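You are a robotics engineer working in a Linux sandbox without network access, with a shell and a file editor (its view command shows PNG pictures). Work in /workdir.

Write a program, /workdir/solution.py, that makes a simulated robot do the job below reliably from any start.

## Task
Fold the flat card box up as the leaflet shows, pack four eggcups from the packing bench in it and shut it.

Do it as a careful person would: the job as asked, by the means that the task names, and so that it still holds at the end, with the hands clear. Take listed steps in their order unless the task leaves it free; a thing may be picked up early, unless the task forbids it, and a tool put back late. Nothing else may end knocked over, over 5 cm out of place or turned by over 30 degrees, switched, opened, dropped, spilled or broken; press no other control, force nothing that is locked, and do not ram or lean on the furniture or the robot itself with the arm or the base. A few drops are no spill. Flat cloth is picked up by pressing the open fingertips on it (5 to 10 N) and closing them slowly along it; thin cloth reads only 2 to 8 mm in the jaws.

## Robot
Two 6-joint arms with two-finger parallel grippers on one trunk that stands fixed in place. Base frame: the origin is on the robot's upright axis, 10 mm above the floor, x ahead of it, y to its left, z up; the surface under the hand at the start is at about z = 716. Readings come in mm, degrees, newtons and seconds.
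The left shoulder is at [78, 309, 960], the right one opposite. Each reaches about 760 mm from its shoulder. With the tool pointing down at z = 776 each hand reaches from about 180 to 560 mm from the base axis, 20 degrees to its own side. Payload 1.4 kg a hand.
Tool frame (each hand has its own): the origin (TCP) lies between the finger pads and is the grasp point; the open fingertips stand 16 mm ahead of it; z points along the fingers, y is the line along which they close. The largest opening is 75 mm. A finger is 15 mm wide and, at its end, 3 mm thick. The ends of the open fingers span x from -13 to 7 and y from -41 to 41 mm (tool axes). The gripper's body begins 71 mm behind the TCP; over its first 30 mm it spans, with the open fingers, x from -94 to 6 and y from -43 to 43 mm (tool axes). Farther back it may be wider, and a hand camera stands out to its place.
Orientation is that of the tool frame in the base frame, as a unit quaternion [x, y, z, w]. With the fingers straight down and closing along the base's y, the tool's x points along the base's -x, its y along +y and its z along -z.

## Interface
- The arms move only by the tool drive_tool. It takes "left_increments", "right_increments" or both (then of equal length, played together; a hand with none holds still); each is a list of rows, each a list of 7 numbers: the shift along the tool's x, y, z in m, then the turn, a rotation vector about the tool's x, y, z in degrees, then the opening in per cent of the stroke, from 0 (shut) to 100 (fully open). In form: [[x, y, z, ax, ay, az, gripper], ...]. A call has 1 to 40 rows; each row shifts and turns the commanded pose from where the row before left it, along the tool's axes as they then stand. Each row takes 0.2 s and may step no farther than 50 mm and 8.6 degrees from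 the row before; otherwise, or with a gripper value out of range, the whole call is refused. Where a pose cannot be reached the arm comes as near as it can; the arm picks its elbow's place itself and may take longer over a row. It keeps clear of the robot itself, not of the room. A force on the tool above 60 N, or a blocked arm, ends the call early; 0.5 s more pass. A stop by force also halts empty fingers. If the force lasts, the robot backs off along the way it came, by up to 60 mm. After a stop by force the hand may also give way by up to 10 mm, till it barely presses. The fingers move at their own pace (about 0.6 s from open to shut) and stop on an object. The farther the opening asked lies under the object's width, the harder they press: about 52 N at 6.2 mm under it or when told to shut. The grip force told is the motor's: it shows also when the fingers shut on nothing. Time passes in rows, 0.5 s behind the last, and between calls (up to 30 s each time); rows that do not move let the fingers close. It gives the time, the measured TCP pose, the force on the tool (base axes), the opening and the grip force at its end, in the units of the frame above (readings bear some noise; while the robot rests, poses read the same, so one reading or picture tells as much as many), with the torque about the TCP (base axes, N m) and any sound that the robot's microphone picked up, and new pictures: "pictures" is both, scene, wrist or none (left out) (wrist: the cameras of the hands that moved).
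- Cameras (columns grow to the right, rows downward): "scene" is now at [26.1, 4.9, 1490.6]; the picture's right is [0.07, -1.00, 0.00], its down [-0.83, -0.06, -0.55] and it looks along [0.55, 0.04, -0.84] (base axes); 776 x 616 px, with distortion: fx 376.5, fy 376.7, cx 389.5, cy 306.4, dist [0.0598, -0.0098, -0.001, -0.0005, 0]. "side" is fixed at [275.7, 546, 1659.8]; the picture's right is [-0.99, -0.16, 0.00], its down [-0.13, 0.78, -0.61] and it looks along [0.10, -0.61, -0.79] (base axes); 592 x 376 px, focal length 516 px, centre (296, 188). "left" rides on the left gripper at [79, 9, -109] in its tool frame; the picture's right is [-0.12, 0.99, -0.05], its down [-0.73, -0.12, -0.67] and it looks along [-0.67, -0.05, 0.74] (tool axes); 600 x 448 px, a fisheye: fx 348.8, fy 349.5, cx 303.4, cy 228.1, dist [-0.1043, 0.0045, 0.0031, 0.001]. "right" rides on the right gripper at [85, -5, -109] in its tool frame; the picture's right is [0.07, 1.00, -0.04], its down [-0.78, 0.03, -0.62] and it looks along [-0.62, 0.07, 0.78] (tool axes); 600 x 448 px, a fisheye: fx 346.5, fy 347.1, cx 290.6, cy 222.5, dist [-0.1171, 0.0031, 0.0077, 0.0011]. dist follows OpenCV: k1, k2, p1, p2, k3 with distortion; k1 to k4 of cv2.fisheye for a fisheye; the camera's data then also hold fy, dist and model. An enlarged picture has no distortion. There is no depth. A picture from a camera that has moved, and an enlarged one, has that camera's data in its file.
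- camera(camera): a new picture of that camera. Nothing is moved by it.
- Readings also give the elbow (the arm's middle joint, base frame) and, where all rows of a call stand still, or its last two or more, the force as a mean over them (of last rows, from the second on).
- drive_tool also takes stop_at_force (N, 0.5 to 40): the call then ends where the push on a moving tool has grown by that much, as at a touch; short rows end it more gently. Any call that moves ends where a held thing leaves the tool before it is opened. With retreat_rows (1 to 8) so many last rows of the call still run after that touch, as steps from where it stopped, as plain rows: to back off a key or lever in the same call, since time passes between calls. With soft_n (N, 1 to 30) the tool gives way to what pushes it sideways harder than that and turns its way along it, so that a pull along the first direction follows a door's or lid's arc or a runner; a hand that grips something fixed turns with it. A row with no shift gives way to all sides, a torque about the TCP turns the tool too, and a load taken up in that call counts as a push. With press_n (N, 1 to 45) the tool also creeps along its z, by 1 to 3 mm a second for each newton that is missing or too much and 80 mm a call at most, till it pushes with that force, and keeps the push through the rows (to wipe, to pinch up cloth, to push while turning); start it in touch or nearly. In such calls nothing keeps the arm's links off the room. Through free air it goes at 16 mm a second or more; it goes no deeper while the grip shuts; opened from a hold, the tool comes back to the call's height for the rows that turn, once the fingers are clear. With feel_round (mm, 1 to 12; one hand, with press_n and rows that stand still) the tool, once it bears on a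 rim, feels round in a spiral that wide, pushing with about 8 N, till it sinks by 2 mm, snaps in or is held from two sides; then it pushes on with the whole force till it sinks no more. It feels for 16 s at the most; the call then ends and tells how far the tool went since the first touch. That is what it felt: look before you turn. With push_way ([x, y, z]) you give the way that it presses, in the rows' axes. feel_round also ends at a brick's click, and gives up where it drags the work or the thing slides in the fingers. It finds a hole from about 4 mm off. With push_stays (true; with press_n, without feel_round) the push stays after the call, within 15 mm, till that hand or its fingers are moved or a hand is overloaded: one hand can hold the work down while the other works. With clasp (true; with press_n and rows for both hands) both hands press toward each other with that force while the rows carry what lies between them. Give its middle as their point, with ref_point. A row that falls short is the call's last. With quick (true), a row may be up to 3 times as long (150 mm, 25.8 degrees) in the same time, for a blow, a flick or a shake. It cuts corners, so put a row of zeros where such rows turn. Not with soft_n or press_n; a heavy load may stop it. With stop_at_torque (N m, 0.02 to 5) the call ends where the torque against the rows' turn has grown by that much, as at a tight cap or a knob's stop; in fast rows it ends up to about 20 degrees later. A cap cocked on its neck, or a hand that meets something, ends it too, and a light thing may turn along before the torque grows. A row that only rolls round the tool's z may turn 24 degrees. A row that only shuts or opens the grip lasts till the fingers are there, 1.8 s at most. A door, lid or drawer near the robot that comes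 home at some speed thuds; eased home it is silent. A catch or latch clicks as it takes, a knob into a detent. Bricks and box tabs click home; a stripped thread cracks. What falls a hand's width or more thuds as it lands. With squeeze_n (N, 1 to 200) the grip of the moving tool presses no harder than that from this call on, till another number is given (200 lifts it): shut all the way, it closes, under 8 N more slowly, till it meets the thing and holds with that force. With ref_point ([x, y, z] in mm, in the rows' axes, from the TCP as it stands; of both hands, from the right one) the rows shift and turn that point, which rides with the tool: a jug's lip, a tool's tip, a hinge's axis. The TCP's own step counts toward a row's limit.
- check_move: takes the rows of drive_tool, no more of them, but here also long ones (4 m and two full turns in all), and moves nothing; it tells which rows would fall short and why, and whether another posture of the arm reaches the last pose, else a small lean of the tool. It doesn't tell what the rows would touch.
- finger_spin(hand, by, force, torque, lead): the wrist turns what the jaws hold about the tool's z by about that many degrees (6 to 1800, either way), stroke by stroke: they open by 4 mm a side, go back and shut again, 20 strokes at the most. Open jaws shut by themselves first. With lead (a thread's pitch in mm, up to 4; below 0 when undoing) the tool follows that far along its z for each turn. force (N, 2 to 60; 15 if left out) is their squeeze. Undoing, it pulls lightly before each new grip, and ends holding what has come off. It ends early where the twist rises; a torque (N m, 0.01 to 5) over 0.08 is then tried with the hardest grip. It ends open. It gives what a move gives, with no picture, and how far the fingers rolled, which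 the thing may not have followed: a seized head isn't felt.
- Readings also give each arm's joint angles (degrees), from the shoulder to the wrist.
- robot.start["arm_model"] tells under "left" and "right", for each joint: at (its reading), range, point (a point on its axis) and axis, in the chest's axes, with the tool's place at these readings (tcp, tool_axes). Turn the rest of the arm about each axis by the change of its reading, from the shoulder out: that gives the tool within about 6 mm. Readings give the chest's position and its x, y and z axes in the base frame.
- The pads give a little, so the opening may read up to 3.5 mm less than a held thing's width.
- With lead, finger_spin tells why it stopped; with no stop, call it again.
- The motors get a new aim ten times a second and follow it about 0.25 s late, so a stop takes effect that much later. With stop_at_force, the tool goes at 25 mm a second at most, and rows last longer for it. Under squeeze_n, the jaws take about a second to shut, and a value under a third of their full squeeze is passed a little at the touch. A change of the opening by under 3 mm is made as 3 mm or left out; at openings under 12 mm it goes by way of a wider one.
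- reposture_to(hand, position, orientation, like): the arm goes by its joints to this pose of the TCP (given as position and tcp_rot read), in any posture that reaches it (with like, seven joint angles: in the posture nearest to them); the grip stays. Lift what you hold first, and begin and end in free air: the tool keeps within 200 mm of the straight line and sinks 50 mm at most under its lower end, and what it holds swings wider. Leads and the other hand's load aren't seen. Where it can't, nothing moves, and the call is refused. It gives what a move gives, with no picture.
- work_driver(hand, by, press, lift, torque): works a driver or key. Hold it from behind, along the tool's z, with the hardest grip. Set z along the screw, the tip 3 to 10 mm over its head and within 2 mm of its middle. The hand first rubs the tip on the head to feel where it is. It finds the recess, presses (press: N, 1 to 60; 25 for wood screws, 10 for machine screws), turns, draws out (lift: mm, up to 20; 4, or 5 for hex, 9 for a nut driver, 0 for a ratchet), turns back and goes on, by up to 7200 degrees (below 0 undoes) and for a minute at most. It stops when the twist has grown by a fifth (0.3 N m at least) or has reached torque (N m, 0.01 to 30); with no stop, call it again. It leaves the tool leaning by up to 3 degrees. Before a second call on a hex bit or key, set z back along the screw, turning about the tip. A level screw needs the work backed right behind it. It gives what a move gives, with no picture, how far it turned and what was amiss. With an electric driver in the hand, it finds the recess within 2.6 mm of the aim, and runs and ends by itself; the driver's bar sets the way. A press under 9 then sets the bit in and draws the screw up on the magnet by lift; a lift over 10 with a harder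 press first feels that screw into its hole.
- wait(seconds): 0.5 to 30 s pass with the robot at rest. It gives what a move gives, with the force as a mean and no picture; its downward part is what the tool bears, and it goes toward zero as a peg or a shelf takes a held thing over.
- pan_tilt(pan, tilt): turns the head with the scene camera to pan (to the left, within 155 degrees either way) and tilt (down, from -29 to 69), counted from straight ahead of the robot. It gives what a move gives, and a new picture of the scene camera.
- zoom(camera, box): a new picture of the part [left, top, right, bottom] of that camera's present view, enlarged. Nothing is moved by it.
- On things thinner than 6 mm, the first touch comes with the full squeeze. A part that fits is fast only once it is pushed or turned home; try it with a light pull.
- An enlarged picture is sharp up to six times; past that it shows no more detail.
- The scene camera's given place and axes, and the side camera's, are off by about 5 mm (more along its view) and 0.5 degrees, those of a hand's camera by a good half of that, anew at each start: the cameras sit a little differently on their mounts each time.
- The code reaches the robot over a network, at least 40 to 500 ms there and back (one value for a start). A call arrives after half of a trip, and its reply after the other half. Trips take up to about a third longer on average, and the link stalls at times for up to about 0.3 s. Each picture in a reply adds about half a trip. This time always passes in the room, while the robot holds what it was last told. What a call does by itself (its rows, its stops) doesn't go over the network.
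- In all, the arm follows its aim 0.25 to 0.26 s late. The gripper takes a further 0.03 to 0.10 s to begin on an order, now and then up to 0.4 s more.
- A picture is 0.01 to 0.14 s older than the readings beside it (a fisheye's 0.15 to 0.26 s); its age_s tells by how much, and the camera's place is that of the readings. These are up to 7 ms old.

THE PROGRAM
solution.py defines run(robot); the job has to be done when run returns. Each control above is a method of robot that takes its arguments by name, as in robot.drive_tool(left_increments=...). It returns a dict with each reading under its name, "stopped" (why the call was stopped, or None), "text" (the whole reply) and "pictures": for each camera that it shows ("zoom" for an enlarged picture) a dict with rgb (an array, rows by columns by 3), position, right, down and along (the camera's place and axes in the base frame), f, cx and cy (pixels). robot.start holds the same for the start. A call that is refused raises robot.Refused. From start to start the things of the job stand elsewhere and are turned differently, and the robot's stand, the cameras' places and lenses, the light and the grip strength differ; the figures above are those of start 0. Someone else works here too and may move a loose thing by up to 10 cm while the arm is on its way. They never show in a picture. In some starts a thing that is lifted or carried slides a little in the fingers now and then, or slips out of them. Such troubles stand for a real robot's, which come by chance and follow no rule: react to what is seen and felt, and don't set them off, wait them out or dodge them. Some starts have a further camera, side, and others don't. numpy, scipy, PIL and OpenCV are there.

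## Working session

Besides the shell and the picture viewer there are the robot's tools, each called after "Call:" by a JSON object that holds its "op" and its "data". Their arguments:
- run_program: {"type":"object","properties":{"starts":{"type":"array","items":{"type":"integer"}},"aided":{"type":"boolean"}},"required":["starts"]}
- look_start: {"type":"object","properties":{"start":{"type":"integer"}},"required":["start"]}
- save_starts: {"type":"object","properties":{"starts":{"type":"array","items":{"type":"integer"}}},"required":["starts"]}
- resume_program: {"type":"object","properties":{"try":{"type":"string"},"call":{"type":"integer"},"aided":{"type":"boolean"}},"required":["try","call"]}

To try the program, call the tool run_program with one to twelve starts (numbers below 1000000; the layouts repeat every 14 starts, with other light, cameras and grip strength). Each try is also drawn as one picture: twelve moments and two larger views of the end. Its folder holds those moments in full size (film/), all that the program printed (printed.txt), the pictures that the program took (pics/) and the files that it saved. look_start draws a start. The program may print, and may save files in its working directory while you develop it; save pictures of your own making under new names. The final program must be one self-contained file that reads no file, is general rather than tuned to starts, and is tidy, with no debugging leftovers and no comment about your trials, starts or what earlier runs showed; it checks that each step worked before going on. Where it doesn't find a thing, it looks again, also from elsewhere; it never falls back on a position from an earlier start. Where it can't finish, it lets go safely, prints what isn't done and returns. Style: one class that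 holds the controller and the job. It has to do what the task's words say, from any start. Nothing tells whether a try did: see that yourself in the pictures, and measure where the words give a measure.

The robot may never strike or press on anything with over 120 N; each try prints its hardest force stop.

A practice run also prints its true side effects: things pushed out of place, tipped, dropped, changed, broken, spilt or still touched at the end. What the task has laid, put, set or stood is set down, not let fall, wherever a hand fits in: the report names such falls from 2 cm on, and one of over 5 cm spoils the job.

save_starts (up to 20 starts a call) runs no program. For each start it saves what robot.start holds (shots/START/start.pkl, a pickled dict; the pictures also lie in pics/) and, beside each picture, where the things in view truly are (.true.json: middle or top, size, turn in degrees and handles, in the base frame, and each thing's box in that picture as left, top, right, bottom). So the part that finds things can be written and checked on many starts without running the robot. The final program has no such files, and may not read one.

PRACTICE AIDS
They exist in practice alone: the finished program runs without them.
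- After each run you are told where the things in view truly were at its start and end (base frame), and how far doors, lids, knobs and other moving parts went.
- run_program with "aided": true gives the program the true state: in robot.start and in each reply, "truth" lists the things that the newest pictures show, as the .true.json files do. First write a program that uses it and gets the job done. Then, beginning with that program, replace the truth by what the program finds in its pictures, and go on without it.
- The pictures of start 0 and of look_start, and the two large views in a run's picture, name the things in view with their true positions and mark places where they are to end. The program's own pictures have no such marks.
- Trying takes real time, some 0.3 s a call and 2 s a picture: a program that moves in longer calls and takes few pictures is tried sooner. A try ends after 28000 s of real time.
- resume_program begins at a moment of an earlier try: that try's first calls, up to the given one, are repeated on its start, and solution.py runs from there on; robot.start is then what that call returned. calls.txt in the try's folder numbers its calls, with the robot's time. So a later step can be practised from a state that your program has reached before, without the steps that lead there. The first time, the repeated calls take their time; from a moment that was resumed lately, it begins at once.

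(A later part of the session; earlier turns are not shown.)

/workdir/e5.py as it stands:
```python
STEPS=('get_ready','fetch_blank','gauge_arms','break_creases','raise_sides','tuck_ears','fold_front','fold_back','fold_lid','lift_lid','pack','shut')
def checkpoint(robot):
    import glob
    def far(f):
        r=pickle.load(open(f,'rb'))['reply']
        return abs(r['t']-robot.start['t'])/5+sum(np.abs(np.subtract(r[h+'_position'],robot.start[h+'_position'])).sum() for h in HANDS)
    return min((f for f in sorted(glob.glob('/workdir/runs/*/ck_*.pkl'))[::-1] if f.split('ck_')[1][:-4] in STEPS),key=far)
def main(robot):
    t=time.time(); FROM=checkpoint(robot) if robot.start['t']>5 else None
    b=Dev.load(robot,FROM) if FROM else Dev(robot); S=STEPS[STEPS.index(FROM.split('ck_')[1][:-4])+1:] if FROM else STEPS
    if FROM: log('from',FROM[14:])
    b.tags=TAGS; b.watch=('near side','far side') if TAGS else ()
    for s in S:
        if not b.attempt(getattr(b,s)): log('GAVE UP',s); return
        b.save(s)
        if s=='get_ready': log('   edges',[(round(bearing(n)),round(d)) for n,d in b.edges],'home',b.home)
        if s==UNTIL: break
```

```bash
cd /workdir && wc -l src/*.py dev.py e5.py && cat src/f_job.py
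```

```text
  207 src/a_base.py
  141 src/b_kin.py
   97 src/c_move.py
  286 src/d_see.py
  467 src/e_act.py
  306 src/f_job.py
   86 dev.py
   17 e5.py
 1607 total
    # ------------------------------------------------------------------ the job

    def calibrate(self, hand, spots):
        """Learns an arm's errors from pictures of the flat blank, taken over these spots in various postures."""
        side, obstacles, chance = -1 if hand == "left" else 1, self.obstacles(), np.random.default_rng(0)
        self.retire(OTHER[hand])
        for x, y in spots:
            for _ in range(60):
                toward = side * chance.uniform(0, 130)
                axes = down(toward + chance.uniform(-80, 80), chance.uniform(10, 45), toward)
                way = self.way((x, y, SAFE), axes, STROKE)
                if self.margin(hand, [way], obstacles) > 10:
                    self.swing(hand, way)
                    self.fit(self.shoot(hand))
                    break

    def glances(self):
        """Pictures from the head, turned one way after another, with both hands out of view."""
        self.let_go()
        for head in ((0, 62), (15, 55), (-20, 55)):
            self.scene = self.shoot("scene", head=head)
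            yield self.scene

    def seek_box(self):
        for picture in self.glances():
            self.find_box(picture)
            self.find_box(picture)
            if self.fit(picture)[0] and self.fit(self.overview())[0]:
                return
        raise RuntimeError("the box is not to be seen")

    def seek_cups(self):
        for picture in self.glances():
            self.cups = self.find_cups(picture)[:4]
            if len(self.cups) == 4:
                return
        raise RuntimeError("four upright eggcups are not to be seen")

    def look(self, cameras, folds={}):
        """Measures the box; if it is not where it was, looks again with the hands away, and then everywhere."""
        if not self.measure(cameras, folds):
            self.let_go()
            if not self.measure(["scene"], folds):
                self.seek_box()
                self.measure(["scene"], folds)

    def get_ready(self):
        """find the things and stand the eggcups aside"""
        self.seek_box()
        self.seek_cups()
        self.gauge_mount("right")
        self.calibrate("right", [(0, -60), (60, 0), (-80, 20), (-80, -80), (0, -160), (60, -80)])
        self.calibrate("left", [(0, 180), (60, 180), (-60, 180), (-40, 100)])
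        self.seek_cups()
        self.look(["scene"])
        self.edges = [self.find_edge(self.scene, 0, np.array([300, 80, 0]), 0.25),
                      self.find_edge(self.scene, -90, np.array([520, 300, 0]), 0.6)]
        self.paper = self.find_paper(self.scene)
        self.home = np.array([np.clip(self.paper[np.abs(self.paper[:, 1] + 75) < 285, 0].min() - 175, 370, 398), -5, 0])
        self.clear_cups()

    def fetch_blank(self):
        """slide the blank between the hands"""
        across = 1 if self.spot(-81, -30)[0] < 300 else -1
        name = "far side" if across > 0 else "near side"
        self.break_crease(name, -50)
        self.fold("right", name, 46, {name: (10, 57, 75)},
                  lambda again: self.bend("right", name, 108))
        self.shift(self.home)

    def gauge_arms(self):
        """gauge the arms over the blank"""
        for hand, spots in (("right", [(0, -300), (-60, -220), (80, -220), (90, -60), (90, 60), (0, 60), (-90, 60),
                                       (-90, -60), (0, -140), (0, -300)]),
                            ("left", [(0, 160), (-90, 100), (-90, -20), (0, -160), (90, -60), (90, 60), (90, 120),
                                      (0, 60), (0, -80), (0, 160)])):
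            self.retire(OTHER[hand])
            self.gauge_mount(hand)
            self.calibrate(hand, spots)
        self.forget(np.r_[np.arange(BOX[0]), BOX[2]], 0)

    def unfitness(self, places):
        """How bad places are for eggcups: in the way of box or hands, near the leaflet or an edge, or far off."""
        x, y = (places - self.home[:2]).T
        depths = [0 * x, np.minimum(np.interp(y, (40, 90), (225, 200)) - x, 365 - y)]
        for *middle, angle in np.linspace(self.state[BOX[[0, 1, 3]]], self.home, 6)[1:]:
            x, y = ((places - middle) @ turn(angle * EZ)[:2, :2]).T
            depths.append(np.minimum(175 - np.abs(x), 240 - y))
        reach = np.linalg.norm(places - self.model["left"]["point"][0, :2], axis=1)
        return (np.max(depths, 0) + np.maximum(70 - cdist(places, self.paper).min(1), 0)
                + 5 * sum(np.maximum(offset + 50 - places @ normal[:2], 0) for normal, offset in self.edges)
                + np.maximum(reach - 625, 0) + np.abs(reach - 350) / 100)

    def clear_cups(self):
        """Stands the eggcups on a free part of the bench, as far as they are not there."""
        places = np.mgrid[280:720:6, -60:560:6].reshape(2, -1).T
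        for _ in range(12):
            feet, unfitness = np.array(self.cups)[:, :2], self.unfitness(places)
            for i in np.argsort(-feet[:, 0]):
                costs = unfitness + 2 * np.maximum(78 - cdist(places, np.delete(feet, i, 0)).min(1), 0)
                if self.unfitness(feet)[i] > costs.min() + 15:
                    break
            else:
                return
            place = np.r_[places[costs.argmin()], self.state[BOX[2]]]
            if self.carry(self.cups.pop(i), place):
                self.cups.append(place)
            else:
                self.seek_cups()
        raise RuntimeError("no room could be cleared on the bench")

    def shift(self, place, slack=1.0):
        """Slides the box to a place (x, y, turn), unless it is there."""
        for again in range(5):
            if (np.abs(self.state[BOX[[0, 1, 3]]] - place) < (slack + again / 4) * np.array([8, 12, 3])).all():
                return
            self.let_go()
            self.drag(place)
            self.retire("right")
            self.look(["scene"], {name: (40, self.state[FOLD[name]], 100) for name in ("near side", "far side")
                                  if 40 < self.state[FOLD[name]] < 75})
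        raise RuntimeError("the box does not slide to its place")

    def let_go(self):
        """Sets down what is held and takes the hands away, the one that presses harder last."""
        for hand in sorted(HANDS, key=lambda hand: -self.force[hand][2]):
            way, opening = self.here(hand), self.reply[hand + "_opening"]
            if self.laden and hand == "left":
                self.move({hand: [way._replace(point=np.r_[way.point[:2], self.state[BOX[2]] + 18])]}, 6)
                self.laden = False
            if opening > way.grip + 1:
                self.move({hand: [self.here(hand)._replace(force=share * way.force) for share in (0.7, 0.4, 0)]})
                self.move({hand: [self.here(hand)._replace(grip=min(STROKE, opening + 15))] * 3}, squeeze_n=200)
            self.retire(hand)

    def fold(self, hand, name, least, folds, act, pin=None):
        """Repeats an act, with the other hand holding at pin, until the pictures show a crease's least angle."""
        for again in range(5):
            if self.state[FOLD[name]] >= least * (1 - 0.025 * max(0, again - 1)):
                return
            if again == 4:
                raise RuntimeError(f"the {name} does not stay folded")
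            try:
                if pin:
                    self.pin(OTHER[hand], *pin)
                act(again)
            except RuntimeError as trouble:
                print(f"While folding the {name}: {trouble}")
                self.let_go()
            if name != "back":
                self.view(hand, name)
            self.look(("scene", hand), folds)

    def view(self, hand, name):
        """Takes a hand's camera to where it sees a crease from above and, if it can, from outside."""
        def sight(option):
            return down(*option) @ (-0.33, 0, 0.94)

        def hover(option):
            return [self.way(target - 250 * sight(option) + down(*option) @ (-82, 0, 125), down(*option), STROKE)]

        out = heading(FLAPS[name][0]) if name in FLAPS else np.zeros(3)
        target = self.local(np.mean(self.corners()[list(PANELS).index(name)], 0)) * (1, 1, 0) - 15 * out + 15 * EZ
        ahead = bearing(self.spot(*target) - self.model[hand]["point"][0]) - self.state[BOX[3]]
        options = product(ahead + np.arange(-100, 101, 25), (0, 12, 24, 36), (ahead - 60, ahead, ahead + 60))
        options = sorted(options, key=lambda option: np.linalg.norm(sight(option) + EZ + 0.4 * out))
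        self.rise(hand, 90)
        self.swing(hand, *hover(self.choose(hand, options, hover, 6)))

    def survey(self):
        """Takes the hands away, looks where the box is and makes sure that no eggcup is in the way."""
        self.let_go()
        self.seek_cups()
        self.look(["scene"])
        self.clear_cups()
        self.retire("left")

    def pin(self, hand, x, y):
        """Has one hand hold the box down, unless it does so."""
        if self.force[hand][2] > -20 or np.linalg.norm(self.here(hand).point - self.spot(x, y)) > 20:
            self.survey()
            self.hold(hand, x, y)

    def inset(self, x, y):
        """How far a point of the box frame lies within the bench's near edge."""
        normal, offset = self.edges[0]
        return self.spot(x, y) @ normal - offset

    def break_crease(self, name, y):
        """Raises a flat panel's edge so far that a finger can get behind it; y is where to work on a side or wing."""
        def act(again):
            if self.inset(*crease) < 17:
                self.lift(hand, name)
            else:
                self.let_go()
                self.prise(hand, name, crease, again)

        hand = "left" if y > 0 else "right"
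        crease = (PANELS[name][1][0] or np.clip(55 - self.inset(0, y), 0, 40), y)
        self.fold(hand, name, 16, {name: (0, 24, 45)}, act)

    def break_creases(self):
        """lift the blank's edges off the bench"""
        for name, y in (("inner", 138), ("far side", -70), ("far wing", -230), ("flap", -299), ("near side", -30),
                        ("near wing", -230)):
            self.shift(self.home, 1.8)
            self.break_crease(name, y)

    def raise_sides(self):
        """raise the sides"""
        for side in ("far", "near"):
            name = side + " side"
            self.shift(self.home, 1.5)
            self.fold("right", name, 84, {name: (0, 90, 110), side + " front ear": (-50, -20, 10),
                                          side + " back ear": (-50, -20, 10)},
                      lambda again: self.bend("right", name, 150 + 3 * again, 11 + 2 * again, 10))

    def tuck_ears(self):
        """tuck the ears in"""
        for hand, end, along, pin in (("right", "back", -1, (10, 30)), ("left", "front", 1, (-8, -18))):
            self.shift(self.home, 1.8)
            for side, across in (("far", 1), ("near", -1)):
                name = f"{side} {end} ear"
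                self.fold(hand, name, 72, {side + " side": (60, 87, 100), name: (-40, 85, 105)},
                          lambda again: self.tuck(hand, across, along), pin)

    def fold_front(self):
        """raise the front wall and roll the inner wall into its slots"""
        pin = (-8, -18)
        self.fold("left", "front", 35, {"front": (0, 47, 65), "inner": (0, 22, 45)},
                  lambda again: self.raise_front("left"), pin)
        self.fold("left", "inner", 35, {"front": (15, 47, 65), "inner": (10, 48, 70)},
                  lambda again: self.crease_hem("left"), pin)
        self.pin("right", *pin)
        self.clicks = 0
        self.roll_hem("left")
        self.latch_hem()
        if not self.clicks:
            raise RuntimeError("the tabs have not clicked into their slots")
        self.state[[FOLD[name] for name in ("front", "rim", "inner", "far side", "near side", "far front ear", "near front ear")]] = 90

    def lift_lid(self):
        """raise the back wall"""
        self.fold("right", "back", 20, {"back": (0, 33, 60)}, lambda again: self.raise_back(), (0, 5))

    def fold_back(self):
        """fold the back wall"""
        if self.inset(0, 0) < 80:
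            self.home[:2] = min(435, self.edges[0][1] + 100), -15
            self.shift(self.home)
        self.lift_lid()
        self.pin("left", 0, 5)
        self.lay_lid()
        self.view("right", "lid")
        self.look(("scene", "right"), {"back": (0, 5, 40)})
        if self.state[FOLD["back"]] > 19:
            raise RuntimeError("the lid does not lie down")
        self.state[FOLD["back"]] = 0

    def fold_lid(self):
        """fold the lid's wings and flap"""
        pin = (0, -175)
        for name in ("far wing", "near wing"):
            self.fold("right", name, 91, {name: (0, 95, 110)},
                      lambda again: self.bend("right", name, 165, 6, 0.5 + again), pin)
        self.fold("right", "flap", 45, {"flap": (0, 58, 80)},
                  lambda again: self.bend("right", "flap", 105), pin)

    def pack(self):
        """set the four eggcups in the box"""
        for _ in range(4):
            self.seek_cups()
            if all(map(self.packed, self.cups)):
                return
            while not all(map(self.packed, self.cups)):
                self.cups.sort(key=lambda cup: (self.packed(cup), cup[0]))
                cup = self.cups.pop(0)
                place = max((self.spot(x, y, THICK) for x in (36, -36) for y in (-37, 31)),
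                            key=lambda spot: min(60, *(np.linalg.norm(spot - other) for other in self.cups)))
                if not self.carry(cup, place):
                    break
                self.cups.append(place)
        raise RuntimeError("not all eggcups stand in the box")

    def shut(self):
        """shut the lid"""
        folds = {"back": (20, 88, 95), "lid": (-10, 92, 100), "flap": (30, 85, 110)}
        try:
            self.shut_lid()
        finally:
            self.let_go()
            self.look(["scene"], folds)
        if self.state[FOLD["back"]] + self.state[FOLD["lid"]] < 174:
            raise RuntimeError("the lid does not stay shut")

    def attempt(self, step):
        """Does a step of the job, starting it afresh after a trouble; tells whether it is done."""
        for _ in range(3):
            try:
                step()
                return True
            except (RuntimeError, self.robot.Refused) as trouble:
                print(f"While trying to {step.__doc__}: {trouble}")
                with suppress(RuntimeError, self.robot.Refused):
                    self.let_go()
        return False
```

```bash
cd /workdir && cat src/e_act.py
```

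```text
    # ------------------------------------------------------------------ ways of the hands

    def way(self, point, axes, grip=None, force=(0, 0, 0), at=(0, 0, 0)):
        """A way that is given in the box frame; the force acts at an offset from the fingertips' middle."""
        box = turn(self.state[BOX[3]] * EZ)
        return Way(self.spot(*point), box @ axes, grip, np.r_[box @ force, box @ np.cross(at, force)])

    def local(self, point):
        return turn(-self.state[BOX[3]] * EZ) @ (point - self.state[BOX[:3]])

    def obstacles(self):
        """Small balls that cover the rims of the eggcups and the edges of the box."""
        balls = [(*cup + 18 * heading(angle) + 27 * EZ, 8) for cup in self.cups for angle in range(0, 360, 45)]
        for corners in self.corners():
            for a, b in zip(corners, np.roll(corners, 1, 0)):
                balls += [(*p, THICK / 2) for p in np.linspace(a, b, 2 + int(np.linalg.norm(b - a) / 12))]
        return np.array(balls)

    def margin(self, hand, ways, obstacles, other=None, least=-np.inf):
        """The least room that an arm has at these ways, in its joints and from all that is about it."""
        if other is None:
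            other = self.balls(OTHER[hand], self.goal[OTHER[hand]], self.grip[OTHER[hand]])
        q, room = None, np.inf
        for way in ways:
            q, miss = self.solve(hand, way.point, way.axes, q, self.chain)
            if miss > 0.2:
                return -10 - 15 * miss
            balls = self.balls(hand, q, self.grip[hand] if way.grip is None else way.grip)
            body = np.delete(balls, [0, 1, 2, 9, 10, 11], 0)
            rooms = np.array([1.2 * np.abs(self.model[hand]["range"] - q[:, None]).min() - 6, 0.6 * (q[2] - 24),
                              (body[:, 2] - body[:, 3]).min() - self.state[BOX[2]] + 4, self.gap(body, obstacles) + 6,
                              self.trunk_gap(balls) / 2 - 3, self.gap(balls, other) / 2 - 3])
            self.rooms = np.minimum(rooms, self.rooms if room < np.inf else rooms)  # DEV
            room = min(room, -4 * np.log(np.exp(-rooms / 4).sum()))
            if room <= least:
                break
        return room

    def choose(self, hand, options, ways, ample=15, other=None):
        """The first option whose ways leave the arm ample room, or else the one that leaves it the most."""
        obstacles, best, most = self.obstacles(), None, -np.inf
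        for option in options:
            room = self.margin(hand, ways(option), obstacles, other, most)
            if room > most:
                best, most = option, room
            if room > ample:
                break
        return best

    def here(self, hand):
        return Way(*self.tip(hand, self.goal[hand]), self.grip[hand], self.force[hand])

    def above(self, way, height=SAFE):
        level = max(way.point[2], self.state[BOX[2]] + height + self.hang(way.axes))
        return way._replace(point=np.r_[way.point[:2], level], force=FREE)

    def rise(self, hand, height=SAFE):
        way = self.here(hand)
        if way.force.any() or way.point[2] < self.above(way, height).point[2] - 3:
            self.move({hand: [way._replace(force=way.force / 2), way._replace(force=FREE), self.above(way, height)]})

    def visit(self, hand, way, height=SAFE):
        """Takes a hand up, over and down to a way."""
        self.rise(hand, height)
        self.swing(hand, self.above(way, height))
        self.move({hand: [way]})

    def retire(self, hand):
        """Takes a hand out of the other's way and out of the head's view."""
        side = 1 if hand == "left" else -1
        way = Way(np.array([200, side * 560, self.state[BOX[2]] + 230]), down(side * 60))
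        if np.linalg.norm(self.here(hand).point - way.point) > 50:
            self.rise(hand)
            self.swing(hand, way)

    def hold(self, hand, x, y, ways=()):
        """Pins the card to the bench with shut fingers, at or ahead of a spot, clear of the other hand's ways."""
        def fingers(option, z=THICK + 3, press=0.0):
            shift, lean, toward = option
            return self.way((x, y + shift, z), down(toward - 75 * side, lean, toward), 0, (0, 0, -press))

        side, x = -1 if hand == "left" else 1, max(x, 25 - self.inset(0, y))
        ahead = bearing(self.spot(x, y) - self.model[hand]["point"][0]) - self.state[BOX[3]]
        other = [self.balls(OTHER[hand], self.solve(OTHER[hand], *way[:2])[0], way.grip) for way in ways]
        options = product((0, 25, 50, 75, 110) if ways else (0,), (35, 43, 50, 56), (70 * side, 90 * side, ahead))
        option = self.choose(hand, sorted(options, key=lambda o: o[0] + (o[1] - 35) ** 2 / 6), lambda o: [fingers(o)], 2,
                             np.vstack(other) if ways else None)
        self.visit(hand, fingers(option, 15))
        self.move({hand: [fingers(option, press=press) for press in (0, 5, 14, 28)]}, 6)
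        self.look(["scene"])

    # ------------------------------------------------------------------ creases

    def finger(self, point, axes, grip, side, force=(0, 0, 0)):
        """The way that puts the lowest corner of the pad on a side at a point of the box frame."""
        at = axes[:, 1] * np.sign(axes[:, 1] @ side) * grip / 2 - axes[:, 0] * np.clip(60 * axes[2, 0], -7, 6)
        return self.way(point - at, axes, grip, force, at)

    def stance(self, name, roll):
        """Tool axes with the right hand's pads along a crease, and the place on it to work at; the left hand holds."""
        def placed(option):
            flip, tilt, along = option
            axes = turn(roll * heading(out + 90)) @ down(ahead - flip, tilt, ahead)
            return axes, np.r_[crease, 0] + along * heading(ahead)

        def ways(option):
            axes, foot = placed(option)
            return [self.finger(foot + u * heading(out) + z * EZ, axes, 60, heading(out))
                    for u, z in ((width + 8, 0), (width + 8, SAFE), (20, SAFE), (20, 20), (-15, 38), (-0.7 * width, 15))]

        self.survey()
        crease, (out, width) = PANELS[name][1], FLAPS[name]
        ahead = (out + 90) % 180
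        option = self.choose("right", [(flip, tilt, along) for tilt in (30, 20, 40, 10) for flip in (0, 180)
                                       for along in (-15, -35, 10)], ways, 8)
        self.hold("left", -25 * heading(out)[0], 5 if "side" in name else -185, ways(option))
        return placed(option)

    def prise(self, hand, name, crease, again):
        """Pinches a flat panel's edge against a finger that stands behind its crease, and rolls it up."""
        def jaws(option, angle, spare=None, press=0.0, share=0.8, lift=0.0):
            flip, tilt, along = option
            span = (14 + width * heading(angle)[0]) * heading(out) + (width * heading(angle)[1] - THICK) * EZ
            grip = min(STROKE, np.linalg.norm(span) + (spare or 0))
            axes = turn(np.degrees(np.arcsin(unit(span)[2])) * heading(out - 90)) @ down(out + 90 * flip, tilt, out + 90 * flip)
            foot = np.r_[crease, THICK + lift + 7 * np.sin(np.radians(tilt))] + along * heading(out + 90) - 14 * heading(out)
            return self.way(foot + grip / 2 * unit(span), axes, 0 if spare is None else grip,
                            -press * (EZ + 0.12 * (spare is None) * heading(out)), -share * span / 2)

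        out, width = FLAPS[name]
        option = self.choose(hand, [(f, t, a) for t in (0, 5, 10) for f in (1, -1) for a in np.roll((0, -25, 25), again)],
                             lambda o: [jaws(o, 0, 8, lift=15), jaws(o, 42, 8)], -1)
        self.visit(hand, jaws(option, 20, 8, lift=40))
        self.move({hand: [jaws(option, 0, 10, lift=22)]})
        if not self.measure([hand], {}):
            raise RuntimeError("the box is not where it was")
        most = next((a for a in range(50, 30, -4) if self.solve(hand, *jaws(option, a)[:2], self.goal[hand])[1] < 0.5), 30)
        for top, force in ((28, 21 + 3 * again), (most, 16)):
            self.move({hand: [jaws(option, -1, 8, press, 0) for press in (0, 3, 5)]
                       + [jaws(option, -1, 7, k * PRESS, 0.5 * k) for k in (0.4, 0.7, 1)]}, 5)
            self.move({hand: [jaws(option, -1, None, PRESS, 0.5)] * 4}, 5, squeeze_n=force)
            self.pad("pinched", hand, crease, out)
            self.move({hand: [jaws(option, angle, None, np.clip(51 - 0.6 * angle, 24, PRESS))
                              for angle in (*np.linspace(0, top, 20), *[top] * 8)]})
            self.pad("a %d" % top, hand, crease, out)
            self.move({hand: [jaws(option, k * top, 2, 24) for k in (0.95, 0.85, 0.7, 0.55)]
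                       + [jaws(option, top / 3, 8, press) for press in (24, 12, 0, 0)]
                       + [jaws(option, top / 3, 8, lift=4)]}, squeeze_n=200)

    def lift(self, hand, name):
        """Lifts a flat panel that stands out over the bench's edge from below."""
        def pad(angle, share=0.0, push=0.0, off=0.0):
            c, s = heading(angle)[:2]
            along, across = c * heading(out) + s * EZ, c * EZ - s * heading(out)
            return self.finger(foot + width * along + off * heading(out) + 15 * axes[:, 2], axes, STROKE,
                               heading(out), share * MOMENT / width * across - push * along)

        crease, (out, width) = PANELS[name][1], FLAPS[name]
        axes, foot = self.stance(name, 22)
        self.visit(hand, pad(0, off=15))
        self.move({hand: [pad(0, 0, push) for push in (0, 3)]
                   + [pad(angle, min(1, angle / 15), np.interp(angle, (20, 50), (6.5, 0))) for angle in range(0, 56, 5)]}, 8)
        self.pad("lifted", hand, crease, out)
        self.move({hand: [pad(angle, angle / 25 - 1) for angle in range(50, 24, -5)] + [pad(25, off=20)]}, 8)

    def bend(self, hand, name, top, press=0.0, dwell=0):
        """Pushes a raised panel over to the angle top and lets it come back slowly."""
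        crease, (out, width), start = PANELS[name][1], FLAPS[name], self.state[FOLD[name]]
        axes, foot = self.stance(name, 0)
        reach = width - 12

        def pad(angle, torque=0.0, off=0.0, press=0.0):
            c, s = heading(angle)[:2]
            if angle <= 90:
                u, z = width * c + THICK / 2, max(4, width * s - 12 - 5 * c)
                force = np.array([-1 - 0.2 * c, 0]) / (width * max(s, 0.55))
            else:
                u, z, force = reach * c + THICK / 2 * s, reach * s + THICK / 2 * (1 - c), np.array([-s, c]) / reach
            return self.finger(foot + (u + off) * heading(out) + z * EZ, axes, 50, heading(out),
                               (torque * force[0] - 0.6 * s * press) * heading(out) + (torque * force[1] - press) * EZ)

        self.visit(hand, pad(start, off=9))
        torque = MOMENT
        self.move({hand: [pad(start, k * torque) for k in (0, 0.3, 0.6, 0.8)]
                   + [pad(a, torque) for a in np.linspace(start, 105, 20)]}, 8)
        for _ in range(3):
            self.pad("torque %.0f" % torque, hand, crease, out)
            behind = (self.local(self.tip(hand)[0]) - self.local(pad(105).point)) @ heading(out)
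            if behind < 4:
                break
            torque += 0.12 * min(behind, 10) * reach
            self.move({hand: [pad(105, torque)] * 2})
        self.move({hand: [pad(a, torque) for a in np.arange(110, top, 6)]
                   + [pad(top, torque, press=k * press) for k in (0, 0.5, 1)]}, 8)
        if dwell:
            self.call("wait", seconds=dwell)
        self.pad("bent", hand, crease, out)
        self.move({hand: [pad(top * (KEEP + k * (1 - KEEP)), torque * max(k, 0)) for k in np.arange(1, -0.25, -0.1)]}, 8)
        self.pad("off", hand, crease, out)
        self.rise(hand)

    def tuck(self, hand, across, along, top=157):
        """One finger takes an ear round its crease, low down at first; then the other backs the side from outside."""
        start = self.state[FOLD[("far" if across > 0 else "near") + (" front ear" if along > 0 else " back ear")]]
        out, ahead = across * EX, along * EY
        crease = 80 * out + 83 * ahead

        def jaws(tilt, angle, push=0.0, off=0.0):
            c, s = heading(angle)[:2]
            low = np.interp(angle, (-30, 5, 40, 70), (0, 1, 1, 0))
            inner = 4 - 40 * s + 5 * c + off
            grip = max(0, np.interp(angle, (110, top), (22, 1)) - inner) * np.interp(angle, (45, 70), (0, 1))
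            axes = down((28 * low * across - 90) * along, tilt, -90 * along)
            point = crease + inner * out + (40 * c + 5 * s + 15 - 7 * low) * ahead + (20 - 11 * low) * EZ
            return self.finger(point, axes, grip, -out, -push * (c * out + s * ahead) * np.interp(angle, (130, top), (1, 0)))

        tilt = self.choose(hand, (40, 33, 47),
                           lambda t: [self.above(jaws(t, start, off=20)), jaws(t, 5), jaws(t, 40), jaws(t, top)], 6)
        self.visit(hand, jaws(tilt, start, off=20))
        self.move({hand: [jaws(tilt, a, 0.7) for a in np.linspace(start, 30, 8)]}, 10)
        self.pad('30', hand, crease[:2], 90 - 90 * across, -1)
        self.move({hand: [jaws(tilt, a, 1) for a in np.linspace(38, top, 16)]}, 10)
        self.call("wait", seconds=4)
        self.pad("top", hand, crease[:2], 90 - 90 * across, -1)
        self.move({hand: [jaws(tilt, a, (a - 80) / (top - 80)) for a in np.linspace(top, 75, 9)]}, 10)
        self.pad("off", hand, crease[:2], 90 - 90 * across, -1)
        self.rise(hand)

    def card(self, name, point, **folds):
        """Where a point of the flat blank would be in the box frame with these folds, and its panel's axes."""
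        state = self.state.copy()
        state[BOX], state[[FOLD[crease] for crease in folds]] = 0, list(folds.values())
        axes, shift = self.frames(state)[name]
        return axes @ point + shift, axes

    def hem(self, front, roll):
        """The outside of the front wall and the inner wall: the ridge between them, and the axes of each."""
        rim = np.interp(roll, (20, 50, 140, 180), (2, 12, 18, 85))
        ridge, inner = self.card("inner", (0, 144.5, 0), front=front, rim=rim, inner=roll - rim)
        return ridge, turn(front * EX), inner

    def raise_front(self, hand):
        """Shut fingers wedge under the inner wall's edge and push the front wall upright."""
        def wedge(tilt, front, share=1.0, off=0.0):
            ridge, _, inner = self.hem(front, 8 + 32 * share)
            return self.finger(ridge + 34 * inner[:, 1] + off * EY, turn(-35 * EX) @ down(0, tilt, 0), 0, -EY,
                               share * MOMENT / 90 * unit([0, -1, 0.9 - front / 70]))

        tilt = self.choose(hand, (10, 20, 30), lambda t: [wedge(t, 0), wedge(t, 85)], 6)
        self.visit(hand, wedge(tilt, 0, 0, 25))
        self.move({hand: [wedge(tilt, front, min(1, front / 10)) for front in range(0, 86, 5)]}, 8)
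        self.call("wait", seconds=6)
        self.pad("up", hand, (0, 86.5), 90, -1)
        self.move({hand: [wedge(tilt, 35 + 50 * k, k) for k in np.linspace(1, 0, 8)]}, 10)
        self.pad("off", hand, (0, 86.5), 90, -1)

    def crease_hem(self, hand):
        """The jaws take the inner wall by its faces and break its crease."""
        def jaws(tilt, front, roll, grip, torques=(0, 0), depth=22):
            ridge, _, inner = self.hem(front, roll)
            force = np.cross(EX, ridge - 86.5 * EY) * MOMENT * (torques[0] - torques[1]) / 58 ** 2
            way = self.way(ridge + inner @ [0, depth, THICK / 2], turn((front + roll - 90) * EX) @ down(0, tilt, 0),
                           grip, force, -depth * inner[:, 1])
            return way._replace(force=way.force + np.r_[0, 0, 0, MOMENT * torques[1] * heading(self.state[BOX[3]])])

        tilt = self.choose(hand, (10, 20, 30), lambda t: [jaws(t, 47, 20, 70), jaws(t, 26, 96, 0)], 6)
        self.visit(hand, jaws(tilt, 47, 20, 70, depth=65), 130)
        self.move({hand: [jaws(tilt, 47, 20, 70)] + [jaws(tilt, 47, 20, 0)] * 4}, 10)
        self.pad("pinch", hand, (0, 86.5), 90, -1)
        self.move({hand: [jaws(tilt, 38, 55, 0, (0, 0.7)), jaws(tilt, 26, 96, 0, (-0.2, 0.6))]}, 6)
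        self.call("wait", seconds=5)
        self.pad("broken", hand, (0, 86.5), 90, -1)
        self.move({hand: [jaws(tilt, 45, 55, 0), jaws(tilt, 64, 44, 0, (0.3, -0.1))]}, 6)
        self.pad("up", hand, (0, 86.5), 90, -1)
        self.move({hand: [jaws(tilt, 45, 55, 0)] + [jaws(tilt, 45, 55, 60)] * 3 + [jaws(tilt, 45, 55, 60, depth=70)]}, 8)
        self.pad("off", hand, (0, 86.5), 90, -1)

    def roll_hem(self, hand):
        """One finger backs the front wall, the other rolls the inner wall over the ears; then the jaws pinch both."""
        stages = np.array([(44, 74, 60, 12), (62, 85, 54, 0), (72, 95, 38, 0), (72, 112, 24, 0), (76, 140, 8, 0),
                           (88, 162, 0, 0)])  # the front wall's angle, the roll, the hand's lean, the outer finger's gap

        def jaws(tilt, stage, off=0.0):
            front, roll, lean, gap = (np.interp(stage, range(len(stages)), v) for v in stages.T)
            ridge, wall, inner = self.hem(front, roll)
            point, across = ridge + 33 * inner[:, 1], turn(-lean * EX) @ EY
            force = np.interp(roll, (60, 115), (0, 0.7)) * MOMENT / 33 * inner[:, 2]
            force += max(0, MOMENT * (front - 45) / 43 - np.cross(point - 86.5 * EY, force)[0]) / 46 * wall[:, 2]
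            grip = ((wall @ [0, 53, -THICK / 2] + (0, 86.5, THICK / 2) - point)
                    @ (across if front + lean < 90 else wall[:, 2] / (wall[:, 2] @ across)))
            return self.finger(point + (13, off, 0), turn(-lean * EX) @ down(0, tilt, 0), grip + gap, -EY, force * (off == 0))

        tilt = self.choose(hand, (10, 20, 30), lambda t: [jaws(t, 0, 45), jaws(t, 2), jaws(t, 5)], 6)
        self.visit(hand, jaws(tilt, 0, 45), 130)
        self.move({hand: [jaws(tilt, 0, 1)]}, 8)
        self.pad("s 0", hand, (0, 86.5), 90, -1)
        self.move({hand: [jaws(tilt, k) for k in np.arange(1, 25) / 6]}, 8)
        self.pad("s 4", hand, (0, 86.5), 90, -1)
        pinch = [self.way((20, min(83.5, 91 - grip / 2), z), down(0, tilt, 0), grip, (0, 0, -press))
                 for z, grip, press in ((38, 30, 5), (32, 30, 6), (28, 27, 6), (27, 23, 4), (27, 19, 3), (27, 0, 6))]
        self.move({hand: pinch + pinch[-1:] * 3}, 4, squeeze_n=30)
        self.pad("shut", hand, (0, 86.5), 90, -1)

    def latch_hem(self):
        """The right hand stops the inner wall's foot; the left one lets go of it and presses it down by its rim."""
        def stop(y, z, force=(0, 0, 0)):
            return self.way((-35, wall + y, z), down(-15, 55, 75), 0, force)

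        self.rise("right", 15)
        wall = self.local(self.tip("left")[0])[1]
        self.move({"right": [stop(-30, 15), stop(-8, 10), stop(-7, 9, (0, 2, 0))]}, 12)
        self.move({"right": [stop(-7, 6, (0, 4, -press)) for press in (2, 5, 9.5, 9.5)]}, 6)
        self.pad("stop", "right", (0, 86.5), 90, 1)
        self.pad("left", "left", (0, 86.5), 90, -1)
        x, wall, _ = self.local(self.tip("left")[0])
        axes = turn(-self.state[BOX[3]] * EZ) @ self.here("left").axes
        self.move({"left": [self.way((x, wall, z), axes, 26) for z in (27, 27, 27, 27, 70)]}, squeeze_n=200)
        self.pad("up", "left", (0, 86.5), 90, -1)
        self.move({"left": [self.way((x, wall - 1.5, z), axes, 0, (0, 0, -press))
                            for z, press in ((70, 0), (66, 0), (58, 0), (57, 10))]}, 4)
        self.pad("10", "left", (0, 86.5), 90, -1)
        for press in (20, 30, 40):
            self.move({"left": [self.way((x, wall - 1.5, 55), axes, 0, (0, 0, -press))]}, 4)
            self.pad("%d" % press, "left", (0, 86.5), 90, -1)
        self.rise("left")
        self.pad("off", "left", (0, 86.5), 90, -1)
        self.move({"right": [stop(-8, 6), stop(-25, 15)]})
        self.pad("off", "left", (0, 86.5), 90, -1)

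    def raise_back(self):
        """One finger gets under the end of the lid and lifts it until the back wall is upright."""
        flap = self.state[FOLD["flap"]]

        def under(tilt, back, push=0.0, off=0.0):
            name, y = ("flap", -324) if flap < 35 else ("lid", -287)
            point, _ = self.card(name, (0, y, -3), back=back, lid=back / 6)
            return self.finger(np.array([0, point[1] - off, max(point[2] - 3, 3)]), turn(50 * EX) @ down(0, tilt, 0),
                               70, -EY, push * turn(-back * EX) @ (0, 0.5, 1))

        tilt = self.choose("right", (10, 20, 30), lambda t: [under(t, 0, off=45), under(t, 35, off=80), under(t, 90)], 3)
        self.visit("right", under(tilt, 0, off=45))
        self.move({"right": [under(tilt, 0)]}, 8)
        self.move({"right": [under(tilt, back, 0.7) for back in range(0, 91, 5)]}, 12)
        self.pad("up", "right", (0, -86.5), -90, 1)
        self.move({"right": [under(tilt, back) for back in (75, 60, 45, 35)]}, 15)
        self.pad("rest", "right", (0, -86.5), -90, 1)
        self.move({"right": [under(tilt, 35, off=80)]})

    def lay_lid(self):
        """The other finger takes the lid back down to the bench."""
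        def over(back, push=0.0, off=0.0):
            point, axes = self.card("lid", (0, -287, THICK + off), back=back, lid=back / 10)
            return self.finger(point, down(0, 10, 0), STROKE, EY, -push * axes[:, 2])

        self.move({"right": [over(55, off=10)] + [over(back, 0.5) for back in range(50, -1, -10)] + [over(0, 3)]}, 15)
        self.move({"right": [over(15, off=5)]})
        self.pad("flat", "right", (0, -86.5), -90, -1)

    def shut_lid(self):
        """The right hand brings the lid over and backs the box; the left one tucks the flap in and presses it home."""
        def behind(angle, push=0.0, brace=0.0, off=0.0):
            back = min(90, angle / 1.15)
            point, axes = self.card("lid", (0, -197, -off), back=back, lid=angle - back)
            force = push * unit(axes[:, 2] * (1, np.interp(angle, (140, 160), (1, 0)), 1)) + brace * EY
            return self.finger(point, turn(np.interp(angle, (90, 163), (55, 36)) * EX) @ down(0, 5, 0), STROKE, EY, force)

        def ahead(y, z, force=(0, 0, 0)):
            return self.way((0, y, z), turn(-50 * EX) @ down(0, 5, 0), 0, force)

        def on_flap(angle, flap, share, off=0.0):
            point, axes = self.card("flap", (0, -324, -2 - off), back=90, lid=angle - 90, flap=flap)
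            force = share * MOMENT / 25 * axes[:, 2]
            return {"left": ahead(*point[1:], force), "right": behind(angle, 1.5, -force[1])}

        def both(steps, pace):
            self.move({hand: [step[hand] for step in steps] for hand in HANDS}, pace)
            self.pad("R", "right", (0, -86.5), -90, 1)
            self.pad("L", "left", (0, 86.5), 90, 1)

        rest, flap = self.state[[FOLD["back"], FOLD["lid"]]].sum(), self.state[FOLD["flap"]]
        self.visit("left", ahead(105, 42))
        start = behind(rest - 15, off=40)
        self.visit("right", start._replace(point=self.spot(0, -325, 60)))
        self.move({"right": [start], "left": [ahead(91, 42)]})
        steps = []
        for angle in np.linspace(rest, 163, 24):
            push = np.interp(angle, (rest, 100, 115), (0, 1.3, 2.2))
            steps.append({"right": behind(angle, push),
                          "left": ahead(91, 42, -push * np.interp(angle, (110, 160), (1, 0)) * EY)})
        both(steps[:10], 6)
        both(steps[10:17], 6)
        both(steps[17:], 6)
        self.move({"left": [ahead(125, 55), ahead(125, 100), on_flap(163, flap, 0, 10)["left"]]})
        both([on_flap(163, flap + k * (105 - flap), min(1, 0.3 + k)) for k in np.linspace(0, 1, 10)], 5)
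        both([on_flap(angle, 105, 1) for angle in (166, 169, 171)], 4)
        both([on_flap(171, 88, share) for share in (0.6, 0.3, 0)] + [on_flap(171, 88, 0, 8)], 4)
        self.move({"left": [ahead(90, 95), ahead(55, 90)] + [ahead(55, z, -push * EZ) for z, push in ((75, 0), (55, 8), (53, 12))]}, 6)
        self.pad("home", "left", (0, 86.5), 90, 1)

    # ------------------------------------------------------------------ carrying

    def drag(self, place):
        """Takes a raised side by its faces and slides the box to a place (x, y, turn)."""
        def jaws(option, share, grip, z=22.0, off=0.0):
            across, flip, tilt = option
            self.state[BOX] = start + share * (end - start)
            off += 0.4 * share * (93 - sides[across])                    # a side that leans springs the box back
            way = self.way((across * (81 + off), -25, z), down(90 * flip, tilt, 90 * flip), grip)
            self.state[BOX] = start
            return way

        start, end = self.state[BOX], np.insert(np.array(place, float), 2, self.state[BOX[2]])
        sides = {-1: self.state[FOLD["near side"]], 1: self.state[FOLD["far side"]]}
        option = self.choose("right", [(a, f, t) for t in (10, 20, 30, 0, 40) for f in (1, -1) for a in sides
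                                       if sides[a] >= min(40, max(sides.values()))],
                             lambda o: [jaws(o, share, STROKE, z) for share in (0, 1) for z in (22, SAFE)], 5)
        self.visit("right", jaws(option, 0, STROKE, off=8))
        self.move({"right": [jaws(option, 0, grip, off=grip / 8) for grip in (60, 45, 30, 15, 0, 0, 0, 0)]}, squeeze_n=35)
        self.move({"right": [jaws(option, share, 0, 30) for share in np.linspace(0, 1, 8)]}, 12)
        last, pull = jaws(option, 1, 0, 30), np.zeros(6)
        for _ in range(2):
            point, axes = self.tip("right")
            pull += np.r_[0.1 * np.clip(last.point - point, -15, 15)[:2], 0, 0, 0, 120 * turn_vector(last.axes @ axes.T)[2]]
            self.move({"right": [last._replace(force=pull.copy())]})
        self.move({"right": [jaws(option, 1, grip, 26, grip / 8) for grip in (0, 0, 15, 35, 55, STROKE)]}, squeeze_n=200)
        self.state[BOX] = end
        self.rise("right")

    def cup_way(self, foot, yaw, lean, grip):
        """The jaws about an eggcup that stands at foot."""
        yaw += self.state[BOX[3]]
        return Way(foot + 15 * EZ + (0.5 + 12 * np.tan(np.radians(lean))) * heading(yaw), down(yaw, lean, yaw), grip)

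    def cup_grips(self, cup, place):
        """The yaw and lean with which the left hand takes an eggcup, and those with which it sets it down."""
        def ways(foot, option, grip):
            return [self.cup_way(foot, *option, grip), self.above(self.cup_way(foot, *option, grip))]

        def best(foot, lean, grip):
            ahead = bearing(foot - self.model["left"]["point"][0]) * (not self.packed(foot))
            return self.choose("left", [(yaw, lean) for yaw in sorted(range(-120, 61, 15), key=lambda y: abs(y - ahead))],
                               lambda option: ways(foot, option, grip), 6)

        return self.choose("left", ((best(cup, lean, STROKE), best(place, lean, 60)) for lean in (10, 20, 30, 0, 38, 46, 55)),
                           lambda pair: ways(cup, pair[0], STROKE) + ways(place, pair[1], 60), 4)

    def carry(self, cup, place):
        """Takes the eggcup that stands at cup and sets it down at place; tells whether it got there."""
        pick, put = self.cup_grips(cup, place)
        self.visit("left", self.above(self.cup_way(cup, *pick, STROKE)))
        seen = [foot for foot in self.find_cups(self.shoot("left"), cup, 70) if np.linalg.norm(foot - cup) < 25]
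        if not seen:
            return False
        self.move({"left": [self.cup_way(seen[0] + lift * EZ, *pick, STROKE) for lift in (35, 0)]}, 10)
        self.move({"left": [self.cup_way(seen[0], *pick, 0)] * 5}, squeeze_n=20)
        self.laden = True
        for way in (self.above(self.cup_way(seen[0], *pick, 0)), self.above(self.cup_way(place, *put, 0)),
                    self.cup_way(place + 10 * EZ, *put, 0), self.cup_way(place - 2 * EZ, *put, 0)):
            if self.reply["left_opening"] > 30:
                self.move({"left": [way]}, 15 if way.point[2] > place[2] + 20 else 4)
        width, self.laden = self.reply["left_opening"], False
        self.move({"left": [self.here("left")._replace(grip=min(STROKE, width + 10))] * 2}, squeeze_n=200)
        self.rise("left")
        return width > 30

    def packed(self, cup):
        return np.abs(self.local(cup)[:2]).max() < 75
```

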